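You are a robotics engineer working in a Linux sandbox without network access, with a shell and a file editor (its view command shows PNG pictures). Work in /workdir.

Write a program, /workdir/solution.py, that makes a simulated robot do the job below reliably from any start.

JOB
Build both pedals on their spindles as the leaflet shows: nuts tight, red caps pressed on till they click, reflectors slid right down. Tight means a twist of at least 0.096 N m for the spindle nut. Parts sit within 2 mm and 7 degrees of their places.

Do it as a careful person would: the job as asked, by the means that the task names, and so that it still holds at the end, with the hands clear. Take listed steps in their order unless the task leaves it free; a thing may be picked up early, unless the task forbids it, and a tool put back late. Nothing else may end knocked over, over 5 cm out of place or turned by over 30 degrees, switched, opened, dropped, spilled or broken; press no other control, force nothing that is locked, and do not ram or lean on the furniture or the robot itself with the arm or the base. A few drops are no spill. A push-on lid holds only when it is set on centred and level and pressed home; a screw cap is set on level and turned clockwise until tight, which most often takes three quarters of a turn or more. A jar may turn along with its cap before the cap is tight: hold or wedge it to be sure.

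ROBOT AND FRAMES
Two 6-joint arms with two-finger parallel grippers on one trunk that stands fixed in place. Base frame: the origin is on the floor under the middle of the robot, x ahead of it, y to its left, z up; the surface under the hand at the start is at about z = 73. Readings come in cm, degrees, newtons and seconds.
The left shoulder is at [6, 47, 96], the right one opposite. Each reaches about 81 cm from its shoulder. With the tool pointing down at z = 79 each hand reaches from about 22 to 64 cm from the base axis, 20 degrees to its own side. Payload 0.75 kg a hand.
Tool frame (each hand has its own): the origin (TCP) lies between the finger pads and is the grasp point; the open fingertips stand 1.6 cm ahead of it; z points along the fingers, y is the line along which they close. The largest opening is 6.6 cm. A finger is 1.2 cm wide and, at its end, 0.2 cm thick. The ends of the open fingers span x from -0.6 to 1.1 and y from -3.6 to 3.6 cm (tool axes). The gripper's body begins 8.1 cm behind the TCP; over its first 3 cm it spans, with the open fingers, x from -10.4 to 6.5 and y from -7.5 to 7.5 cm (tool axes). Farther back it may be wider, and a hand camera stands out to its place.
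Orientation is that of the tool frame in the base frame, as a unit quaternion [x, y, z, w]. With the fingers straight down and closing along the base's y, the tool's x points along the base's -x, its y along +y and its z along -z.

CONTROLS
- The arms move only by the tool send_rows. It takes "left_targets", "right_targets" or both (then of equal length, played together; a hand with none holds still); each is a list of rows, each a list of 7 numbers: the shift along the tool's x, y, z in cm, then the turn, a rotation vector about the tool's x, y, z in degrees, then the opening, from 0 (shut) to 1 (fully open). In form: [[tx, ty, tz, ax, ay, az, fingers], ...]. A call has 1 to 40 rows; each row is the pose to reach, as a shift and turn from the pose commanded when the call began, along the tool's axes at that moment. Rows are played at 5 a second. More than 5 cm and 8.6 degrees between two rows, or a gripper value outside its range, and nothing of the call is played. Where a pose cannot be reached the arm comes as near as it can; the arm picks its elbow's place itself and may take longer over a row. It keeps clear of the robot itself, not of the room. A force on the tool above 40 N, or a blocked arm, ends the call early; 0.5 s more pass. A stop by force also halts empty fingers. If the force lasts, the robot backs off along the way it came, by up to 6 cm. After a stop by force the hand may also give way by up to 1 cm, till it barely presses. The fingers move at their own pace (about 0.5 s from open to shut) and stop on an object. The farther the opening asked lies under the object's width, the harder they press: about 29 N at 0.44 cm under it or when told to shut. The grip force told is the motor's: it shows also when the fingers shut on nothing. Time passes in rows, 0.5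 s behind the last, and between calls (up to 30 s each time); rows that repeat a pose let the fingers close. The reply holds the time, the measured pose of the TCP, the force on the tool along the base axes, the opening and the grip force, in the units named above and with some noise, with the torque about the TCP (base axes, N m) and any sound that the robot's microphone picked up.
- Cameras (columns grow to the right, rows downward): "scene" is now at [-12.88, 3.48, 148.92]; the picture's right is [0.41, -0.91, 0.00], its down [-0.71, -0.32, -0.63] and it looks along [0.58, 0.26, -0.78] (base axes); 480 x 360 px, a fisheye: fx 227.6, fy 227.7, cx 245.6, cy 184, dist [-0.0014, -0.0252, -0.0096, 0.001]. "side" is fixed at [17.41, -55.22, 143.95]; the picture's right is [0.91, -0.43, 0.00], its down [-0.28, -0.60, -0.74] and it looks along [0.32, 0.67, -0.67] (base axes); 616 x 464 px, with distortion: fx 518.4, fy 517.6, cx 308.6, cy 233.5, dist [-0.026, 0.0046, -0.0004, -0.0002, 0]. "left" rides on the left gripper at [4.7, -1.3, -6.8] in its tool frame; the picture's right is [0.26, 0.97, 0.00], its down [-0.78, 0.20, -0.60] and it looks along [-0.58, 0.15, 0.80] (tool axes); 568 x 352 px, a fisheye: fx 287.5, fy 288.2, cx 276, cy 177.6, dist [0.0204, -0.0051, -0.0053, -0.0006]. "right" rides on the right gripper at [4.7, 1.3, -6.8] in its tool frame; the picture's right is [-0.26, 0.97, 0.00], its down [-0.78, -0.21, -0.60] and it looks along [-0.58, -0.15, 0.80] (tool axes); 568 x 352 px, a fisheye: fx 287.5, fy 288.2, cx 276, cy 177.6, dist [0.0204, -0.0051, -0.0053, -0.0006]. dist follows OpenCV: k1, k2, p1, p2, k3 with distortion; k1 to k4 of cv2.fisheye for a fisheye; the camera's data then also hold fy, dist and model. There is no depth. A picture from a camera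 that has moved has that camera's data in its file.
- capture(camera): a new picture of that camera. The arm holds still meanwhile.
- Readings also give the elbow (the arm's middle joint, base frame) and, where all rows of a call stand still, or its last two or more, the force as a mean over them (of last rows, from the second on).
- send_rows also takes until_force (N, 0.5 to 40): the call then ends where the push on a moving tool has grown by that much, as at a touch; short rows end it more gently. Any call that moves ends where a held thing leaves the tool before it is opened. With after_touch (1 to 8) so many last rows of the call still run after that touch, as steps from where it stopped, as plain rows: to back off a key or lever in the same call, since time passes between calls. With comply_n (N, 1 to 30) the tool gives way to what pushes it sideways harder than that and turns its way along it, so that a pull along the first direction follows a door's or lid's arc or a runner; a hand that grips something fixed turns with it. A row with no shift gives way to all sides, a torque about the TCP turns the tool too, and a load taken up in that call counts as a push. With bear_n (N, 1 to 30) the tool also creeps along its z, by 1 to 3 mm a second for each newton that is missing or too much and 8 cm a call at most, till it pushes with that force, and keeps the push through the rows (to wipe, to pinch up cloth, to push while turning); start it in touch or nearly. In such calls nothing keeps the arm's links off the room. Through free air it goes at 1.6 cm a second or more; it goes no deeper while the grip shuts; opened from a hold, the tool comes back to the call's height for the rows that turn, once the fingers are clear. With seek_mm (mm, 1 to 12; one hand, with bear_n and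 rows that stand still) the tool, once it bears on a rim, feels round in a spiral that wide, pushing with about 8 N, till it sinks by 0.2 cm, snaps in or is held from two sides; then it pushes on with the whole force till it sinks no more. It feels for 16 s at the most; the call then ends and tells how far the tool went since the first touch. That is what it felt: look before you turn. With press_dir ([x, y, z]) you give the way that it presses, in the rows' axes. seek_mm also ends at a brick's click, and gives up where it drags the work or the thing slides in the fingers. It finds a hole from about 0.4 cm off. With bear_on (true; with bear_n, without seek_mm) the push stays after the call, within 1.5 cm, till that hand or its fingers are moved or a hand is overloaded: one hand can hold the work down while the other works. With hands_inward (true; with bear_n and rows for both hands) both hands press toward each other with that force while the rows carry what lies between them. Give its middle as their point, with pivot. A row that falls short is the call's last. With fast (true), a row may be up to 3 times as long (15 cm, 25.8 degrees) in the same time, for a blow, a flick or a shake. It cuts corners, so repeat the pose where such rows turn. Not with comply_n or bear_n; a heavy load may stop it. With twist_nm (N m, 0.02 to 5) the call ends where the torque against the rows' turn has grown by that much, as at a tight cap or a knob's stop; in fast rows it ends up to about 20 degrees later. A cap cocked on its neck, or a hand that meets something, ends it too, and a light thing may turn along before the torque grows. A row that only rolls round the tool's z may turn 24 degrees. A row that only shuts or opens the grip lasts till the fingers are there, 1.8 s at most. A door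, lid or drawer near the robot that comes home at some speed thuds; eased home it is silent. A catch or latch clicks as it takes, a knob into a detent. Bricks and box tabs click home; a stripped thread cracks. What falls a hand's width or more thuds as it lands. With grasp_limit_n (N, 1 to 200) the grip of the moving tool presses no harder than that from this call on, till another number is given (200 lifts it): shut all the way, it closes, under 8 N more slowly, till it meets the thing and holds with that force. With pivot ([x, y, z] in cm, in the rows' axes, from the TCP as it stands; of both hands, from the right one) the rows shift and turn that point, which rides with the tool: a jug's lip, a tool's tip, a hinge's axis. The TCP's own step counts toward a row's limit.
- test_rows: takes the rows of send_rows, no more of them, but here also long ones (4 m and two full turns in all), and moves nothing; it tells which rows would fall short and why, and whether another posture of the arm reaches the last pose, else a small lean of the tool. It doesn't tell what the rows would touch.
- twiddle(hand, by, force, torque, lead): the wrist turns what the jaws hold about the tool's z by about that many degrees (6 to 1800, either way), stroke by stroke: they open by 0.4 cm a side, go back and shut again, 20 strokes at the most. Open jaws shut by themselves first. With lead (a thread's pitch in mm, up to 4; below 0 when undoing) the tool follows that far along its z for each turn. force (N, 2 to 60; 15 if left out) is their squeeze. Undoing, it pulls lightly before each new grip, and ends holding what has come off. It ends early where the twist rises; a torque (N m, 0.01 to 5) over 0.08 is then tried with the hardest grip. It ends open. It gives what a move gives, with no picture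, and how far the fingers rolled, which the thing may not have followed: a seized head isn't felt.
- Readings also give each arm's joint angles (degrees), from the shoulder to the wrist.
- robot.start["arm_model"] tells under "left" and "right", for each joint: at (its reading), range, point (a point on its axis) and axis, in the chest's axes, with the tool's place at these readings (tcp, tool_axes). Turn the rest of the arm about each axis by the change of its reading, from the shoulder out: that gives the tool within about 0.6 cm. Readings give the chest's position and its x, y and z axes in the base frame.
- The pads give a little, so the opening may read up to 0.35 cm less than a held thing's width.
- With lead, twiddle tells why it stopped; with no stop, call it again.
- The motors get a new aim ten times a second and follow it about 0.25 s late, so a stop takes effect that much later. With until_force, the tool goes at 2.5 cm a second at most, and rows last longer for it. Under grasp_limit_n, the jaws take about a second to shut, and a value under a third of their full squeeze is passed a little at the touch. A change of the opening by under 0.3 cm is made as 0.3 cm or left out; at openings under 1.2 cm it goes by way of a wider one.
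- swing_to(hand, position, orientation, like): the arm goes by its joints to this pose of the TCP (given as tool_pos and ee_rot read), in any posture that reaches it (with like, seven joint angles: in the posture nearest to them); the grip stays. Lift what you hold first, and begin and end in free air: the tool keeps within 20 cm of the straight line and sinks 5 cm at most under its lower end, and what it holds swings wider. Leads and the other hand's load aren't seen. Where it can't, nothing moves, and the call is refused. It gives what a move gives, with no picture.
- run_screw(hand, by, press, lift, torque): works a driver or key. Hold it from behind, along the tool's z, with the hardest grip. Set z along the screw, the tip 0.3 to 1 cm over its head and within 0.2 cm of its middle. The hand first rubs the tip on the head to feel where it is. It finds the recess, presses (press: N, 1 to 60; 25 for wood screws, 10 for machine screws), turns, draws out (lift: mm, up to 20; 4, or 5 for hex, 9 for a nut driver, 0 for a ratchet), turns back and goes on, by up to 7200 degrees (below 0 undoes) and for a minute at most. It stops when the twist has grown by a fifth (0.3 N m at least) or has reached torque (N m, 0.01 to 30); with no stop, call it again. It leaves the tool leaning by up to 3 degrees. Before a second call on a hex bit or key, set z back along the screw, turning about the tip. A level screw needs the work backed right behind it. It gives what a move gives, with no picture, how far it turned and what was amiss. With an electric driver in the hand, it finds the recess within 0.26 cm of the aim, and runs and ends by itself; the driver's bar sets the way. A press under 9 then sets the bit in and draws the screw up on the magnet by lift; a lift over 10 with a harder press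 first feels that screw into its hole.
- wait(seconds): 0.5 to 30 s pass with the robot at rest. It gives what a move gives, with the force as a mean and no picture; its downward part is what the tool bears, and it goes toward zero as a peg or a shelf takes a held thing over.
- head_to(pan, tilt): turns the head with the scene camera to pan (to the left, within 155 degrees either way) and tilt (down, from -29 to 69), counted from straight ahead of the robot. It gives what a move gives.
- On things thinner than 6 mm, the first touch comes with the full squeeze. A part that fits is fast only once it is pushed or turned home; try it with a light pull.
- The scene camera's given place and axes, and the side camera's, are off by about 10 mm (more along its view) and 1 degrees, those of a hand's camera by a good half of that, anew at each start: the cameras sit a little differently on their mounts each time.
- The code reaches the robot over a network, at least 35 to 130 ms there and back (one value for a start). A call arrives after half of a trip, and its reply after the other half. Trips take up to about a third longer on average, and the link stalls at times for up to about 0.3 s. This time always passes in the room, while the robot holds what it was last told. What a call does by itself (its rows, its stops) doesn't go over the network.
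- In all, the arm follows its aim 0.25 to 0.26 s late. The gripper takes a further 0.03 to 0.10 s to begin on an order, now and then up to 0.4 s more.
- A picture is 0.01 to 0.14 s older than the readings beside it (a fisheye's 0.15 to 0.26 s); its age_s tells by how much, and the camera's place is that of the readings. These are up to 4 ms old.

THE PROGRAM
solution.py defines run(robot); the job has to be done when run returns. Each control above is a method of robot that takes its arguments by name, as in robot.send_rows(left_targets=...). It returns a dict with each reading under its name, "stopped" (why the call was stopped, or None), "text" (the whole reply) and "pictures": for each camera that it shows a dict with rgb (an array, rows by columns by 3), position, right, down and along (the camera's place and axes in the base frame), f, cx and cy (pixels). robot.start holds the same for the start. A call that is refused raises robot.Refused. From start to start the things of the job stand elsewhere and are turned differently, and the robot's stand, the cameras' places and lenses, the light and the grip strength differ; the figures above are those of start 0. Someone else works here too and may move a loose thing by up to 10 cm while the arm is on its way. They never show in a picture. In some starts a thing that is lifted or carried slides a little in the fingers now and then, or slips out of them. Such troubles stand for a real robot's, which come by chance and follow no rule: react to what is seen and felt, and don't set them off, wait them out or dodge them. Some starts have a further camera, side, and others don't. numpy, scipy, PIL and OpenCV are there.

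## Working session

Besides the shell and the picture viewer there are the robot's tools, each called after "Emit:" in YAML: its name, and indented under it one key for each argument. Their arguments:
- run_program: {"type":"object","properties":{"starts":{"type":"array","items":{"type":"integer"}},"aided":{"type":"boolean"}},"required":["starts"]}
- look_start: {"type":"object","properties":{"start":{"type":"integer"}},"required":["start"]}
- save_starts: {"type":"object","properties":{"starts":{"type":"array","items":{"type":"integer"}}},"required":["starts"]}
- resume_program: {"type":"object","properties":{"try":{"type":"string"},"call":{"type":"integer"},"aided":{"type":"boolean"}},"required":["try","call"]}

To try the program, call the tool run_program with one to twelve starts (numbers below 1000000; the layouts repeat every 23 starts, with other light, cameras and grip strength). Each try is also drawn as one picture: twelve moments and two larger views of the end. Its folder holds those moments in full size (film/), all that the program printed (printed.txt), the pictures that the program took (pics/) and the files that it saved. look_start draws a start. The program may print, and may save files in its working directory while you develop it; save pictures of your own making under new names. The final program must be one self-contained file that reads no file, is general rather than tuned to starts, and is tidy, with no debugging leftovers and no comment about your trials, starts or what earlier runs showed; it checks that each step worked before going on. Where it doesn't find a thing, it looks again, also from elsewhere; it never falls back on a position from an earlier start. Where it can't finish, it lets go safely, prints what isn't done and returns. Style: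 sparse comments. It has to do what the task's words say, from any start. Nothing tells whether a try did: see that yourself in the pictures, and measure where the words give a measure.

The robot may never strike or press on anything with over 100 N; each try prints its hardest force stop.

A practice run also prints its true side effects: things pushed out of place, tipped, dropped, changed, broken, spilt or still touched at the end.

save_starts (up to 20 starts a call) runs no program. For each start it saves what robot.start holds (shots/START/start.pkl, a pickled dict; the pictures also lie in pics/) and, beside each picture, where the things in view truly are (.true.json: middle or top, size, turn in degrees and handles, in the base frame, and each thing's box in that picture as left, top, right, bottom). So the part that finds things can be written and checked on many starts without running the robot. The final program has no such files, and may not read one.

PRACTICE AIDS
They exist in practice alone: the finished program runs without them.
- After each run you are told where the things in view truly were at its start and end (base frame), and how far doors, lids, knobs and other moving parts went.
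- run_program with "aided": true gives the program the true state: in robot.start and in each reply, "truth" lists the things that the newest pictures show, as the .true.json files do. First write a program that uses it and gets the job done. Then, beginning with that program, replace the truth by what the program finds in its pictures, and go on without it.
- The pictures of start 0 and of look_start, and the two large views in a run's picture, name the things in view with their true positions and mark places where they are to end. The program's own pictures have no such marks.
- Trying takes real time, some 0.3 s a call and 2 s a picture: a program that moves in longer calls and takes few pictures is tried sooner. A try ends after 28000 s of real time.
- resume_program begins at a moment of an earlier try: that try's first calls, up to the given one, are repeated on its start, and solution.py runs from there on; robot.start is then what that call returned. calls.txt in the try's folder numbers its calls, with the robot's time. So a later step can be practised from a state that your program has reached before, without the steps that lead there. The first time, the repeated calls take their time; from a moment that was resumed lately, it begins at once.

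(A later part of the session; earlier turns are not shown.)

```bash
cd /workdir; cat src/d_fingers.py src/e_parts.py src/f_arm.py src/g_filter.py
```

```text
# Outline of the +y finger with shut jaws, in tool axes: back of the finger, its tip and its far edge.
FINGER_EDGES = np.array([[[0.824, 0.243, 1.543], [1.565, 1.892, -2.2]],
                         [[0.63, 0.0, 1.6], [-0.02, 0.0, 1.6]],
                         [[-0.234, 0.01, 1.4], [-2.226, 0.569, -4.014]]])
FINGER_INWARD = np.array([[0.1, -0.3, -0.5], [0, 0.1, -0.5], [0.3, 0.3, 0]])
FINGER_LUMPS = [np.array(lump) for lump in (
    [[0.83, 0, 1.6], [0.83, 0.22, 1.6], [-0.17, 0, 1.6], [-0.17, 0.22, 1.6], [1.83, 0.5, -3.6], [1.83, 2.5, -3.6],
     [-3.2, 0.85, -6.7], [-3.2, 3.0, -6.7]],
    [[x, y, z] for x, z in ((1.8, -3.5), (2.45, -4.3), (2.5, -5.0), (1.8, -6.6), (-3.2, -6.6)) for y in (0.6, 3.1)])]
FINGERTIP = np.array([0.33, 0, 1.6])


def finger_mask(view, mount, width):
    mask = np.zeros(view.hidden.shape, np.uint8)
    share = np.linspace(0, 1, 7)[:, None, None, None]
    for side, lump in itertools.product((1, -1), FINGER_LUMPS):
        corners = apply(inv(mount), (lump + [0, width / 2, 0]) * [1, side, 1])
        uv = view.pixels(corners[:, None] * share + corners[None] * (1 - share)).reshape(-1, 2)
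        cv2.fillConvexPoly(mask, cv2.convexHull(np.round(uv).astype(np.int32)), 1)
    return cv2.dilate(mask, np.ones((5, 5), np.uint8)) > 0


def finger_edges(view, mount, width):
    rows = []
    for side in (1, -1):
        for (a, b), inward, n in zip(FINGER_EDGES, FINGER_INWARD, (24, 6, 30)):
            if n == 24 or side * mount[1, 3] < width / 2 - 0.1:
                points = a + (b - a) * np.linspace(0.03, 1, n)[:, None] + [0, width / 2, 0]
                rows.append(np.stack([points, np.tile(unit(b - a), (n, 1)), np.tile(inward, (n, 1))], 1) * [1, side, 1])
    rows, M = np.vstack(rows), inv(mount)
    X = apply(M, rows[:, 0])
    uv, normal, _ = view.normals(X, rows[:, 1] @ M[:3, :3].T)
    inward = view.pixels(apply(M, rows[:, 0] + 0.1 * rows[:, 2])) - uv
    return X, uv, normal * np.sign(np.sum(inward * normal, 1))[:, None]


def fit_mount(shots, told):
    """The camera's true place on the tool, from the fingers' outlines in (view, width) pairs."""
    def contrast(mount):
        _, uv, normal = finger_edges(shots[0][0], mount, shots[0][1])
        across = (uv[:, None] + normal[:, None] * np.array([[-4], [4]])).astype(np.float32)
        level = cv2.remap(light, across, None, cv2.INTER_LINEAR, borderMode=cv2.BORDER_REPLICATE)
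        return np.minimum(level[:, 0] - level[:, 1], 0.5).sum()

    light = cv2.GaussianBlur(shots[0][0].tone[..., 2], (0, 0), 3)
    grid = itertools.product(np.arange(-1.4, 1.5, 0.2), np.arange(-1.2, 1.3, 0.2), np.arange(-2.1, 2.2, 0.3))
    mount = max((pose(shift) @ told for shift in grid), key=contrast)
    cover = np.diag(np.array([0.8, 0.8, 0.8, 0.6, 0.6, 0.6]) ** 2)
    for span in (14, 10, 8, 6, 4, 4, 3, 3):
        slopes, misses = [], []
        for view, width in shots:
            X, uv, normal = finger_edges(view, mount, width)
            offset, found = view.edges(uv, normal, np.tile([0, 0, -0.6], (len(uv), 1)), span)
            g = view.slopes(X[found], normal[found])
            slopes.append(-np.c_[g, np.cross(X[found], g) * DEG])
            misses.append(offset[found])
        misses = np.concatenate(misses)
        x, information = solve(np.vstack(slopes), misses, 0.12, cover, unstep(inv(told) @ mount), span)
        mount = told @ step(x)
    return mount, np.linalg.inv(np.linalg.inv(cover) + information), np.mean(np.abs(misses) < 0.8)


# The board's frame lies on its top, under the middle of the holder; a part's frame lies in its foot.
BOARD = box((-17.5, 13.5), (-40, 40), (-1.2, 0), "rim", top="wood")
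PLATE = box((-4.51, 4.51), (-10.48, 10.48), (0, 1.38), "slate", top="green")
SPINDLE_Y, TIP, SLOT_X = 6.2, 10.8, 3.9
SEAT = {"body": 2.6, "bearing": 9.2, "nut": 9.8, "cap": 9.0, "reflector": 3.25}
STANDS = {"bearing": [(-3, 16.5, 0.8)], "reflector": [(-4, 24.5, 0), (-4, 30, 0)]}


def board_model():
    shapes = [BOARD, box((-16.97, -15.33), (-4.5, 4.5), (0, 0.02), "paper")]
    for s in (1, -1):
        shapes += [cylinder(7.55, s * 21.54, 0.57, (0, 2.04), "peg"), cylinder(-3, s * 16.5, 0.71, (0, 0.8), "peg")]
        shapes += [box((-5.31, -2.69), (s * y - 0.92, s * y + 0.92), (0, 1.4), "peg") for y in (24.5, 30)]
    return Model(shapes)


def holder_model():
    shapes = [PLATE]
    for s in (1, -1):
        shapes += [cylinder(0, s * SPINDLE_Y, 0.9, (1.38, SEAT["body"]), "steel"),
                   cylinder(0, s * SPINDLE_Y, 0.55, (SEAT["body"], 5), "none"),
                   cylinder(0, s * SPINDLE_Y, 0.44, (5, 9.7), "none"),
                   cylinder(0, s * SPINDLE_Y, 0.37, (9.7, TIP), "steel")]
    return Model(shapes)


def body_model():
    shapes = [cylinder(0, 0, 1.25, (0, 6.45), "black"), cylinder(0, 0, 1.1, (6.45, 7), "black")]
    for s in (1, -1):
        shapes += [box((s, s * 3.23), (-0.78, 0.78), zs, "black") for zs in ((5.38, 6.1), (0.27, 1.1))]
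        shapes += [box((s * 3.23, s * 3.6), (-1.1, 1.1), (0.27, 6.1), "black"),
                   box((s * 3.6, s * 4.36), (-1.1, 1.1), (0.27, 0.6), "black")]
        for t in (1, -1):
            shapes += [box((s * 3.6, s * 4.36), (t * 0.75, t * 1.1), (0.27, 6.1), "black"),
                       box((s * 4.2, s * 4.36), (t * 0.55, t * 0.75), (0.27, 6.1), "black"),
                       box((s * 3.5, s * 4.1), (t * 1.1, t * 1.24), (0.6, 5.8), "none")]
    return Model(shapes)


MODELS = {
    "board": board_model(),
    "surroundings": Model([box((x, 34), (-24, 24), (-1.2, z), "none") for x, z in ((15, 0.5), (19, 9), (24, 26))]
                          + [box((-45, 30), (s * 46, s * 60), (-1.2, 12), "none") for s in (1, -1)]),
    "hand": Model([box((-1, 1.4), (-2.8, 2.8), (-1, 1.6), "none"), box((-3, 2.5), (-5, 5), (-8, -1), "none"),
                   box((-4, 4), (-8, 8), (-13, -7.5), "none"), box((-10.4, 6.5), (-3, 3), (-13, -7), "none"),
                   cylinder(0, 0, 4.5, (-24, -13), "none")]),
    "holder": holder_model(),
    "body": body_model(),
    "bearing": Model([cylinder(0, 0, 0.95, (0, 0.6), "shine", rings=((0.83, "blue"), (0.58, "shine")))]),
    "nut": Model([cylinder(0, 0, 0.88, (0, 0.85), "brass", rings=((0.45, "none"),))]),
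    "cap": Model([cylinder(0, 0, 1.3, (0, 2.02), "red")]),
    "reflector": Model([box((-0.25, 0.25), (-0.67, 0.67), (0, 5.6), "amber")]),
}


UPPER_ARM, FOREARM, WRIST = np.array([5.955, 0, 30]), 30.0, 19.97
LOWEST, HIGHEST = np.array([-170, -95, 28, -170, 12, -174.5]), np.array([170, 69, 170, 170, 124, 174.5])
MARGIN = np.array([0, 2, 2, 2, 2, 2])
OPENING = 6.6
# How far a command leads a joint that moves backward, and one that moves forward.
LEAD = np.array([[-0.18, -2.8, -0.6, -0.3, -0.4, -0.35], [0.18, -0.45, 0.1, 0.3, 0.2, 0.35]])
LEAD_LIMITS = LEAD - [0.1, 1.0, 0.4, 0.2, 0.3, 0.2], LEAD + [0.1, 0.8, 0.4, 0.2, 0.3, 0.2]
STIFFNESS = np.array([1.0, 4.5, 4.2, 0.25, 1.0, 0.15])  # N m per degree
# Joint offsets, their share that grows with reach, the shoulder's place, and what is left at the tool.
ARM_SPREAD = np.r_[np.full(6, 2.0), 0.5, 0.5, 0.5, 0.3, 0.3, 0.3, np.full(3, 0.08), np.full(3, 0.2)]


class Arm:
    """One arm: kinematics, the error of its readings, and moves that allow for the joints' friction."""

    def __init__(self, robot, name):
        self.robot, self.name, self.side = robot, name, 1 if name == "left" else -1
        self.shoulder = np.round(np.add(robot.start["arm_model"][name]["point"][1], robot.start["chest position"]), 1)
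        self.state, self.parent, self.slot = np.zeros(len(ARM_SPREAD)), None, None
        self.read(robot.start)
        self.lens = inv(self.fk(self.q)) @ View(robot.start["pictures"][name]).told
        self.camera, self.seen_at = Thing("camera", self.lens, self), self.q
        self.lead, self.command, self.opening = LEAD, None, self.width
        self.held, self.locked, self.tint = None, False, np.zeros(3)

    def read(self, reply):
        def marks(q):
            return np.r_[q / 6, self.fk(q)[:3, 3], self.links(q)[0]]

        q = np.delete(reply[self.name + "_joint angles"], 2)
        slopes = np.array([marks(q + e) - marks(q) for e in 0.01 * np.eye(6)]).T / 0.01
        told = np.r_[q / 6, reply[self.name + "_tool_pos"], reply[self.name + "_elbow"]]
        self.q = q + np.linalg.lstsq(slopes, told - marks(q), rcond=None)[0]
        self.width, self.force = reply[self.name + "_width"], np.array(reply[self.name + "_force"])
        self.reply, self.pose = reply, self.tool(self.q)

    def links(self, q):
        turn = rz(-self.side * q[0])
        elbow = self.shoulder + turn @ ry(q[1]) @ UPPER_ARM
        forearm = turn @ ry(q[1] + q[2] - 90)
        return elbow, elbow + FOREARM * forearm[:, 0], forearm

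    def fk(self, q):
        _, wrist, forearm = self.links(q)
        R = forearm @ rx(-self.side * q[3]) @ ry(q[4]) @ rx(-self.side * q[5]) @ ry(90)
        return pose(wrist + WRIST * R[:, 2], R)

    def ik(self, M, otherwise=None):
        w = M[:3, 3] - WRIST * M[:3, 2] - self.shoulder
        d, upper = norm(w), norm(UPPER_ARM)
        if not 10 < d < upper + FOREARM - 0.02:
            return otherwise
        rise = np.arcsin(w[2] / d)
        lean = 90 - (rise + np.arccos((upper ** 2 + d * d - FOREARM ** 2) / (2 * upper * d))) / DEG
        drop = (np.arccos((FOREARM ** 2 + d * d - upper ** 2) / (2 * FOREARM * d)) - rise) / DEG
        W = (rz(heading(w)) @ ry(drop)).T @ M[:3, :3] @ ry(-90)
        q1 = lean - heading(UPPER_ARM[[2, 0]])
        return np.array([-self.side * heading(w), q1, drop + 90 - q1, -self.side * heading((-W[2, 0], W[1, 0])),
                         angle(W[:, 0], EX), -self.side * heading((W[0, 2], W[0, 1]))])

    def offsets(self, q, error):
        levers = np.sin((np.cumsum(q[[1, 2, 4]]) + [11, 0, 0]) * DEG)
        sag = np.cumsum(levers[::-1])[::-1] / [3, 2, 1] * error[6:9]
        return error[:6] + [0, sag[0], sag[1], 0, sag[2], 0]

    def tool(self, q, error=None):
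        """Where the tool truly is at these readings."""
        error = self.state if error is None else error
        return pose(error[9:12]) @ self.fk(q + self.offsets(q, error)) @ step(error[12:])

    def joints(self, M, margin=1.0):
        """The readings at which the tool truly is at M, or None out of reach."""
        q = self.ik(pose(-self.state[9:12]) @ M @ step(-self.state[12:]))
        if q is not None:
            q = q - self.offsets(q - self.state[:6], self.state)
            if np.all(q >= LOWEST + margin * MARGIN) and np.all(q <= HIGHEST - margin * MARGIN):
                return q

    def correct(self, state, change):
        self.state = state + change
        self.pose = self.tool(self.q)

    def slopes(self):
        here = inv(self.pose)
        return np.array([unstep(here @ self.tool(self.q, self.state + e))
                         for e in 1e-3 * np.eye(len(ARM_SPREAD))]).T / 1e-3

    def sync(self):
        """Makes the commanded pose known again."""
        self.command = np.clip(self.q + self.lead.mean(0), LOWEST, HIGHEST)
        M = self.fk(self.command)
        self.read(self.robot.swing_to(hand=self.name, position=M[:3, 3].tolist(),
                                      orientation=Rotation.from_matrix(M[:3, :3]).as_quat().tolist(),
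                                      like=np.insert(self.command, 2, 0).tolist()))

    def play(self, commands, **options):
        """Sends joint commands as rows. False if the robot stopped on the way."""
        for first in range(0, len(commands), 40):
            part = np.clip(commands[first:first + 40], LOWEST - [0, 5, 4, 4, 4, 0.4], HIGHEST + [0, 0.9, 4, 4, 1.9, 0.4])
            start = inv(self.fk(self.command))
            rows = [unstep(start @ self.fk(q)).tolist() + [float(self.opening / OPENING)] for q in part]
            self.read(self.robot.send_rows(**{self.name + "_targets": rows}, **options))
            self.command = part[-1]
            if self.reply["stopped"]:
                print(self.name, "arm stopped:", self.reply["stopped"])
                self.sync()
                return False
        return True

    def between(self, a, b, speed):
        """Joint commands from a to b in steps of at most this many cm and 1.7 times as many degrees."""
        marks = [self.fk(a + (b - a) * s) for s in np.linspace(0, 1, 9)]
        moves = np.array([unstep(inv(M) @ N) for M, N in zip(marks, marks[1:])])
        n = 8 * max(norm(moves[:, :3]).max() / speed, norm(moves[:, 3:]).max() / (1.7 * speed))
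        return [a + (b - a) * s for s in np.linspace(0, 1, int(n) + 2)[1:]]

    def follow(self, path, speed=4.0, load=None, **options):
        """Leads the joints through these readings, each one ahead by its friction.

        Without a load the move is taken to be free, and it teaches that friction.
        """
        commands, last = [self.command], self.q
        for q in path:
            way = np.sign(q - last) * (np.abs(q - last) > [0.02, 0.07, 0.1, 0.15, 0.1, 0.2])
            lead = self.lead.mean(0) + way * np.diff(self.lead, axis=0)[0] / 2
            commands += self.between(commands[-1], q + lead + (0 if load is None else load), speed)
            last = q
        if not self.play(commands[1:], **options):
            return False
        if load is None:
            change = np.clip(last - self.q, -0.4, 0.4) * [0.2, 0.35, 0.2, 0.1, 0.1, 0.1]
            self.lead = np.clip(self.lead + change * [way < 0, way > 0], *LEAD_LIMITS)
        return True

    def rest(self, rows=1, **options):
        """Holds still, with each joint in the middle of its friction."""
        return self.play(self.between(self.command, self.q + self.lead.mean(0), 4)
                         + [self.q + self.lead.mean(0)] * (rows - 1), **options)

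    def nudge(self, M, point=(0, 0, 0), load=None):
        """A small move to M. Only three joints take up what a point on the tool is off sideways."""
        q = self.joints(M, 0)
        if q is None:
            return False
        q = np.where(np.abs(q - self.q) < [0, 0, 0.7, 1.0, 0, 1.0], self.q, q)
        here = apply(self.tool(q), point)
        slopes = np.array([apply(self.tool(q + e), point) - here for e in 0.01 * np.eye(6)]).T / 0.01
        free = np.array([1, 1, 0.05, 0.05, 1, 0.05])
        change = np.linalg.lstsq(np.vstack([slopes * free, 0.03 * np.eye(6)]), np.r_[apply(M, point) - here, np.zeros(6)],
                                 rcond=None)[0]
        return self.follow([q + free * change], 0.25, load)

    def settle(self, M, within, point=(0, 0, 0), height=0.15, tries=10):
        """Brings a point on the tool to where M puts it, within this much sideways."""
        for _ in range(tries):
            miss = apply(M, point) - apply(self.pose, point)
            level = abs(miss[2]) < height
            if level and norm(miss[:2]) < within and norm(rotvec(M[:3, :3] @ self.pose[:3, :3].T)) < 1.2:
                return True
            if not self.nudge(pose((0, 0, -miss[2] * (1 if level else 0.15))) @ M, point):
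                break
        return False

    def strain(self, force, point, torque=(0, 0, 0)):
        """How far the commands must lead the joints to push with this force at this point."""
        here = self.pose
        moves = np.array([unstep(self.tool(self.q + e) @ inv(here)) for e in 0.01 * np.eye(6)]) / 0.01
        speeds = (moves[:, :3] / DEG + np.cross(moves[:, 3:], point)) / 100
        return (speeds @ force + moves[:, 3:] @ torque) / STIFFNESS

    def jaws(self, width, **options):
        self.opening = float(np.clip(width, 0, OPENING))
        return self.rest(3, **options)
class Filter:
    """One Kalman filter over the arms' errors, the cameras' mounts and the poses of all things."""

    def __init__(self):
        self.nodes, self.cover = [], np.zeros((0, 0))

    def add(self, node, spread):
        node.slot = slice(len(self.cover), len(self.cover) + len(spread))
        self.nodes.append(node)
        self.cover = linalg.block_diag(self.cover, np.diag(np.square(spread)))
        return node

    def slopes(self, node):
        """How the node's pose changes, in its own axes, with the whole state."""
        J = np.zeros((6, len(self.cover)))
        if node:
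            J[:, node.slot] = node.slopes()
        return J + carried(node.state) @ self.slopes(node.parent) if node and node.parent else J

    def replace(self, thing, rows):
        F = np.eye(len(self.cover))
        F[thing.slot] = rows
        self.cover = F @ self.cover @ F.T

    def hand_over(self, thing, parent):
        """The thing stays where it is, but rides on another parent from now on."""
        rows = self.slopes(thing)
        thing.state, thing.parent = inv(parent.pose) @ thing.pose if parent else thing.pose, parent
        self.replace(thing, rows - carried(thing.state) @ self.slopes(parent))

    def place(self, thing, parent, state, spread):
        """Forgets where the thing was and puts it at a new pose on this parent."""
        thing.state, thing.parent = state, parent
        self.replace(thing, 0)
        self.loosen(thing, spread)

    def loosen(self, thing, spread, frame=None):
        """Adds doubt along and about the axes of a frame, by default the base's axes at the thing."""
        A = carried(inv(pose(thing.at) if frame is None else frame) @ thing.pose)
        self.cover[thing.slot, thing.slot] += A @ np.diag(np.square(spread)) @ A.T

    def fade(self, arm):
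        """What was learnt about the error at the tool fades as the arm moves on."""
        keep, spread = np.ones(len(self.cover)), np.zeros(len(self.cover))
        keep[arm.slot][12:], spread[arm.slot] = 0.97 * np.exp(-norm(arm.q - arm.seen_at) / 60), ARM_SPREAD
        self.cover = self.cover * np.outer(keep, keep) + np.diag((1 - keep ** 2) * spread ** 2)
        arm.correct(arm.state * keep[arm.slot], 0)
        arm.seen_at = arm.q

    def move(self, states, x):
        for node, state in zip(self.nodes, states):
            node.correct(state, x[node.slot])

    def learn(self, rows, misses, noise):
        gain = self.cover @ rows.T @ np.linalg.inv(rows @ self.cover @ rows.T + np.diag(np.square(noise)))
        self.move([node.state for node in self.nodes], gain @ misses)
        self.cover -= gain @ rows @ self.cover

    def in_view(self, view, things):
        """For each thing, how its pose in the camera changes with the whole state."""
        camera = self.slopes(view.camera)
        return [self.slopes(thing) - carried(inv(view.pose) @ thing.pose) @ camera for thing in things]

    def doubt(self, match, rows):
        """By how many pixels the edges of a match may be off."""
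        match.search(2)
        points = match.points[::max(len(match.points) // 8, 1)]
        M = inv(match.view.pose) @ match.thing.pose
        steps = np.array([carried(pose(p))[:3] for p in points])
        spread = np.sqrt(np.einsum("nij,jk,nik->n", steps, rows @ self.cover @ rows.T, steps))
        return np.mean(spread / norm(apply(M, points))) * match.view.f[0] * 0.7

    def fit(self, view, things, scene, start=None):
        """Fits the state to the edges of these things. Returns the matches; only good ones count."""
        states = [node.state for node in self.nodes]
        x = np.zeros(len(self.cover)) if start is None else start
        matches, spans, moved = [], None, np.inf
        for turn in itertools.count():
            self.move(states, x) if x.any() else None
            view.pose = view.camera.pose
            if moved > 2.5:
                matches = [m for m in (Match(view, thing, scene) for thing in things) if len(m.points) >= 6]
                rows, moved = self.in_view(view, [m.thing for m in matches]), 0
            if not matches:
                x = 0 * x
                break
            if spans is None:
                doubt = np.average([self.doubt(*pair) for pair in zip(matches, rows)],
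                                   weights=[len(m.points) for m in matches])
                spans = [span for span in (45, 30, 20, 13, 8, 5) if span < 3.5 * doubt] + [4, 3, 3]
            last = turn == len(spans) - 1
            for m in matches:
                m.search(spans[turn])
            used = [(m, A) for m, A in zip(matches, rows) if not last or m.support() > GOOD]
            J = np.vstack([m.slopes @ A for m, A in used] + [np.zeros((0, len(x)))])
            misses = np.concatenate([m.misses for m, _ in used] + [[]])
            weights = np.concatenate([np.full(len(m.misses), min(1, (10 + 0.06 * len(m.points)) / len(m.points)))
                                      for m, _ in used] + [[]])
            before = x
            x, information = solve(J, misses, weights, self.cover, x, spans[turn])
            if last:
                self.cover = np.linalg.solve(np.eye(len(x)) + self.cover @ information, self.cover)
                self.cover = (self.cover + self.cover.T) / 2
                break
            moved += np.abs(J @ (x - before)).max(initial=0)
        self.move(states, x)
        view.pose = view.camera.pose
        return matches


GOOD = 0.42
```

```bash
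cd /workdir; cat src/h_find.py src/i_bench.py
```

```text
def coloured(view, kind):
    """The pixels that have the colour of this kind of thing."""
    red, yellow, light = np.moveaxis(view.tone - view.tint, -1, 0)
    if kind == "cap":
        return red - yellow > 0.5
    if kind == "reflector":
        return (red > 0.75) & (yellow > 0.65)
    if kind == "nut":
        return (yellow - 0.9 * red > 0.19) & (yellow > 0.42) & (red < 0.72)
    if kind == "bearing":
        return ndimage.binary_fill_holes((yellow < 0.03) & (light > 2))
    if kind == "holder":
        return (red < -0.1) & (yellow > 0.05)
    if kind == "board":
        return (red > 0.17) & (red < 0.75) & (yellow > 0.27)
    return (light < 2.28) & (red > -0.02) & (red < 0.36) & (yellow < 0.29)


def seen_through(view, uv, things):
    return cast(things, view.pose[:3, 3], view.rays(uv) @ view.pose[:3, :3].T)


def grid(xs, ys):
    return np.stack(np.meshgrid(xs, ys, indexing="ij"), -1).reshape(-1, 2)


def board_pose(view):
    """The board's pose from its outline in a wide view, or None."""
    xs, ys = np.arange(25, 90, 0.4), np.arange(-60, 60, 0.4)
    xy = grid(xs, ys)
    uv = view.project(np.c_[xy, np.full(len(xy), TABLE + 1.2)])
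    ij = np.clip(np.round(uv), 0, view.size - 1).astype(int)
    wood = (coloured(view, "board")[ij[:, 1], ij[:, 0]] & view.shows(uv)).reshape(len(xs), -1)
    labels, count = ndimage.label(ndimage.binary_opening(wood, iterations=3))
    if count:
        points = xy[labels.ravel() == 1 + np.argmax(np.bincount(labels.ravel())[1:])]
        corners = cv2.boxPoints(cv2.minAreaRect(points.astype(np.float32)))
        short, long = sorted(np.diff(corners[:3], axis=0), key=norm)
        if abs(norm(short) - 2 * BOARD.half[0]) < 5 and abs(norm(long) - 2 * BOARD.half[1]) < 5:
            R = rz(wrap(heading(long) + 90, 180))
            return pose(np.r_[corners.mean(0), TABLE + 0.6] - R @ BOARD.centre, R)


def resting_turns(kind, uneven):
    """The ways in which a part may lie, the upright ones first."""
    if kind == "holder":
        return [rz(a) for a in range(-40, 41, 10)]
    if kind in ("body", "reflector"):
        flat = rx(90) if kind == "body" else ry(90)
        return [rz(a) for a in range(0, 180, 15)] + [rz(a) @ flat for a in range(0, 360, 15)]
    return [np.eye(3)] + [rz(a) @ ry(tilt) for tilt in ((28, 52, 90) if uneven else (90,))
                          for a in range(0, 180 if tilt == 90 else 360, 30)]


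class Window:
    """The pixels of a view around a place, for comparing a part's silhouette with its colour."""

    def __init__(self, view, kind, place, others):
        self.view, self.middle = view, view.project(place)
        half = 1.5 * MODELS[kind].radius * view.f[0] / norm(place - view.pose[:3, 3]) + 4
        line = np.arange(-int(half), half, int(half / 18) + 1)
        uv = np.round(self.middle) + grid(line, line)
        uv = uv[view.shows(uv, 0)].astype(int)
        self.depth, stuff, which = seen_through(view, uv, others)
        plain = (stuff != STUFF["none"]) & np.array([t.kind != kind for t in others] + [True])[which]
        self.uv, self.depth = uv[plain], self.depth[plain]
        self.rays = view.rays(self.uv) @ view.pose[:3, :3].T
        self.mask = coloured(view, kind)[self.uv[:, 1], self.uv[:, 0]]

    def compare(self, thing):
        """Overlap, union and the level shift that would bring the silhouette onto the colour."""
        depth, stuff, _ = cast([thing], self.view.pose[:3, 3], self.rays)
        shown = depth < np.minimum(self.depth + 0.3, 200)
        known = ~shown | (stuff != STUFF["none"])
        shift = np.zeros(3)
        if shown.any() and self.mask.any():
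            centres = np.array([self.uv[shown].mean(0), self.uv[self.mask].mean(0)])
            shift = np.diff(self.view.at_height(centres, thing.middle[2]), axis=0)[0]
        return np.r_[np.sum(shown & self.mask & known), np.sum((shown | self.mask) & known), shift]


def overlap(windows, thing):
    counts = np.array([window.compare(thing) for window in windows])
    shares = counts[:, :2] / np.maximum(counts[:, 1:2], 40)
    return shares[:, 0].sum() / max(shares[:, 1].sum(), 0.3), shares[:, 1] @ counts[:, 2:] / max(shares[:, 1].sum(), 0.3)


def refine(thing, views, others, spread):
    """Fits a thing's edges in several views. Returns the share of them that agree."""
    guess, x = thing.state, np.zeros(6)
    A = carried(pose(R=guess[:3, :3]))
    for span in (7, 5, 3, 3):
        matches = [m for m in (Match(view, thing, others + [thing]) for view in views) if len(m.points)]
        if not matches:
            return 0
        for m in matches:
            m.search(span)
        x, _ = solve(np.vstack([m.slopes for m in matches]), np.concatenate([m.misses for m in matches]), 0.3,
                     A @ np.diag(np.square(spread)) @ A.T, x, span)
        thing.state = guess @ step(x)
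    return np.average([m.support() for m in matches], weights=[len(m.points) for m in matches])


def hollow(cap, views, end):
    """How much darker the cap's inner wall looks than its rim, if that end (0 or 1) is the open one."""
    a = np.arange(0, 360, 10) * DEG
    ring, outward = np.c_[np.cos(a), np.sin(a), 0 * a], 2 * end - 1
    darker = []
    for view in views:
        sight = unit(apply(inv(cap.pose), view.pose[:3, 3]) - cap.model.middle)
        if 0.3 < outward * sight[2] < 0.985:
            far = ring[ring @ unit(sight * [1, 1, 0]) < -0.5]
            points = [radius * far + (0, 0, 2.1 * end - outward * depth) for radius, depth in ((1.22, 0), (1.1, 0.5))]
            uv = view.project(apply(cap.pose, points))
            if view.shows(uv).all():
                rim, wall = np.log(cv2.remap(view.rgb[..., 0], uv.astype(np.float32), None, cv2.INTER_LINEAR) + 5)
                darker.append(np.median(rim - wall))
    return np.median(darker) if darker else None


AT_REST = (0.3, 0.3, 0.02, 0.1, 0.1, 6)
ASKEW = (0.3, 0.3, 0.2, 6, 6, 6)


class Bench(Filter):
    """What stands where, kept up to date from the pictures."""

    def __init__(self, robot):
        super().__init__()
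        self.robot, self.arms = robot, [Arm(robot, name) for name in ("left", "right")]
        for arm in self.arms:
            self.add(arm, ARM_SPREAD)
            self.add(arm.camera, np.zeros(6))
        self.things, self.lost = [], []
        self.board = self.holder = self.surroundings = None

    def new(self, kind, parent, state, spread):
        thing = self.add(Thing(kind, state, parent), spread)
        self.things.append(thing)
        return thing

    def scene(self, arm=None):
        """All that may hide something from this arm's camera, or be in its way."""
        return self.things + [self.surroundings] + [Thing("hand", a.pose) for a in self.arms if a is not arm]

    def ground(self, points):
        """The height of the table, the board or the holder's plate under these points."""
        z = np.full(len(points), TABLE)
        for thing, shape in ((self.board, BOARD), (self.holder, PLATE)):
            if thing in self.things:
                over = np.all(np.abs(apply(inv(thing.pose), points) - shape.centre)[:, :2] < shape.half[:2], 1)
                z[over] = thing.at[2] + shape.centre[2] + shape.half[2]
        return z

    def uneven(self, place, radius):
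        return np.ptp(self.ground(place + radius * np.array([rz(a)[0] for a in range(0, 360, 30)]))) > 0

    def put(self, thing, M, spread):
        """Takes a loose thing to lie at M."""
        parent = self.board if self.ground(apply(M, [thing.model.middle]))[0] > TABLE else None
        self.place(thing, parent, inv(parent.pose) @ M if parent else M, spread)
        if thing in self.lost:
            self.lost.remove(thing)
            self.things.append(thing)

    def lose(self, thing):
        if thing in self.things:
            self.things.remove(thing)
            self.lost.append(thing)

    def snap(self, arm):
        arm.rest()
        view = View(self.robot.capture(camera=arm.name)["pictures"][arm.name], arm.camera)
        arm.q = arm.ik(view.told @ inv(arm.lens), arm.q)
        return view

    def calibrate(self, arm):
        """Finds the camera's true place on the tool."""
        shots = []
        for width in (OPENING, 3.2):
            arm.jaws(width)
            shots.append((self.snap(arm), arm.width))
        arm.camera.state, cover, support = fit_mount(shots, arm.lens)
        self.cover[arm.camera.slot, arm.camera.slot] = cover + np.diag([1e-3] * 3 + [0] * 3)
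        return support > 0.7

    def look(self, arm):
        """Takes a picture and fits all that it shows; view.support tells how well each thing agrees."""
        view = self.snap(arm)
        self.fade(arm)
        view.hidden = finger_mask(view, arm.camera.state, arm.width)
        scene = self.scene(arm)
        firm = [t for t in self.things if t.parent is not arm and self.own_doubt(t) < 0.12 or t is self.board]
        view.support = self.lock_on(view, firm, scene) if not arm.locked else self.try_fit(view, firm, scene, 0)
        arm.locked = bool(view.support)
        if not arm.locked:
            return view
        for thing in self.things:
            if thing not in firm:
                view.support.update(self.try_fit(view, [thing], scene, 0))
            if view.support.get(thing, 1) < GOOD and thing.kind != "board":
                view.support.update(self.try_fit(view, [thing], scene, 0.6, self.play(thing)))
        uv = grid(np.arange(5, view.size[0], 16), np.arange(5, view.size[1], 16))
        uv = uv[view.shows(uv) & (seen_through(view, uv, scene)[1] == STUFF["wood"])]
        if len(uv) > 30:
            arm.tint = np.median(view.tone[uv[:, 1], uv[:, 0]], 0) - TONES[STUFF["wood"]]
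        view.tint = arm.tint
        return view

    def own_doubt(self, thing):
        return np.sqrt(np.trace(self.cover[thing.slot, thing.slot][:3, :3]))

    def play(self, thing):
        """How a thing may have moved unnoticed: spreads, and the frame that they hold in."""
        if thing.parent in self.arms:
            return (0.25, 0.02, 0.25, 0.5, 6, 0.5), thing.parent.pose
        if thing.parent in (None, self.board):
            return (0.5, 0.5, 0.01, 0.1, 0.1, 4), None
        return (0.05, 0.05, 0.4, 1, 1, 8), None

    def try_fit(self, view, things, scene, least, play=None, start=None):
        """A fit that is taken back unless it reaches this support."""
        states, cover = [node.state for node in self.nodes], self.cover.copy()
        if play:
            self.loosen(things[0], *play)
        matches = self.fit(view, things, scene, start)
        agreeing = sum(m.support() * len(m.points) for m in matches)
        if least and agreeing < max(least * sum(len(m.points) for m in matches), 12):
            self.move(states, np.zeros(len(cover)))
            self.cover, view.pose = cover, view.camera.pose
            return {}
        return {m.thing: m.support() for m in matches}

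    def lock_on(self, view, things, scene):
        """The first fit for an arm, from several guesses at its errors."""
        random = np.random.default_rng(0)
        for attempt in range(12):
            start = random.multivariate_normal(np.zeros(len(self.cover)), self.cover, check_valid="ignore")
            support = self.try_fit(view, things, scene, 0.65, start=start * min(attempt, 1))
            if support:
                return support
        return {}

    def strays(self, view, kind, arm):
        """Places where the view shows this kind's colour and no known thing explains it."""
        model = MODELS[kind]
        labels, count = ndimage.label(ndimage.binary_closing(coloured(view, kind), iterations=2) & ~view.hidden)
        scene, places = self.scene(arm), []
        for label in np.flatnonzero(np.bincount(labels.ravel()) >= 14)[1:]:
            uv = np.argwhere(labels == label)[:, ::-1]
            every = len(uv) // 300 + 1
            uv = uv[::every]
            _, stuff, which = seen_through(view, uv, scene)
            uv = uv[(stuff != STUFF["none"]) & np.array([t.kind != kind for t in scene] + [True])[which]]
            if len(uv) < 0.5 * len(stuff) and kind != "body" or len(uv) * every < 14:
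                continue
            height = min(model.middle[2], 3.2) if kind != "holder" else 1.4
            place = view.at_height(uv.mean(0), TABLE + 1.2 + height)
            place = view.at_height(uv.mean(0), self.ground(place[None])[0] + height)
            area = len(uv) * every * (norm(place - view.pose[:3, 3]) / view.f[0]) ** 2
            size = np.sort(model.high - model.low)
            x, y, _ = apply(inv(self.board.pose), place)
            if 0.2 * size[0] * size[1] < area < 3 * size[1] * size[2] and -33 < x < 15 and abs(y) < 42:
                places.append((area, place))
        return [place for _, place in sorted(places, key=lambda p: -p[0])]

    def identify(self, kind, place, views):
        """The pose in which a part near this place agrees best with the views: score, pose, spread."""
        others, uneven = self.things + [self.surroundings], self.uneven(place, 2.2)
        views = sorted((v for v in views if v.shows(v.project(place), 8)), key=lambda v: norm(v.pose[:3, 3] - place))
        windows = [w for w in (Window(view, kind, place, others) for view in views[:4]) if w.mask.sum() > 5]
        views, tries = [window.view for window in windows], []
        for R in resting_turns(kind, uneven) if windows else ():
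            thing, middle = Thing(kind, pose(R=R)), place
            for _ in range(3):
                points = (thing.model.points - thing.model.middle) @ R.T + middle
                lowest = points[points[:, 2] < points[:, 2].min() + 0.1]
                middle = middle + EZ * (np.median(self.ground(lowest)) - points[:, 2].min())
                thing.state = pose(middle - R @ thing.model.middle, R)
                score, shift = overlap(windows, thing)
                middle = middle + shift
            tries.append((score + 0.04 * (R[2, 2] > 0.99), thing))
        best = 0, None, None
        for _, thing in sorted(tries, key=lambda t: -t[0])[:4]:
            upright = thing.axis[2] > 0.99
            spread = ASKEW if uneven and not upright else AT_REST
            support = refine(thing, views, others, np.multiply(spread, 2))
            score = 0.6 * overlap(windows, thing)[0] + 0.4 * support + 0.03 * upright
            if score > best[0]:
                best = score, thing, spread
        score, thing, spread = best
        if thing and kind == "cap":
            top, foot = hollow(thing, views, 1), hollow(thing, views, 0)
            if (0.2 if top is None else top) > (0.2 if foot is None else foot):
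                thing.state = thing.state @ pose(2 * thing.model.middle, rx(180))
        return score, thing and thing.state, spread

    def recover(self, views):
        """Looks for the lost things in these (view, arm) pairs."""
        for kind in dict.fromkeys(thing.kind for thing in self.lost):
            tried = []
            for view, arm in views:
                for place in self.strays(view, kind, arm):
                    lost = [thing for thing in self.lost if thing.kind == kind]
                    if lost and all(norm(place - other) > 1.2 for other in tried):
                        tried.append(place)
                        score, M, spread = self.identify(kind, place, [v for v, _ in views])
                        if score > 0.55:
                            self.put(min(lost, key=lambda thing: norm(thing.at - place)), M, spread)
```

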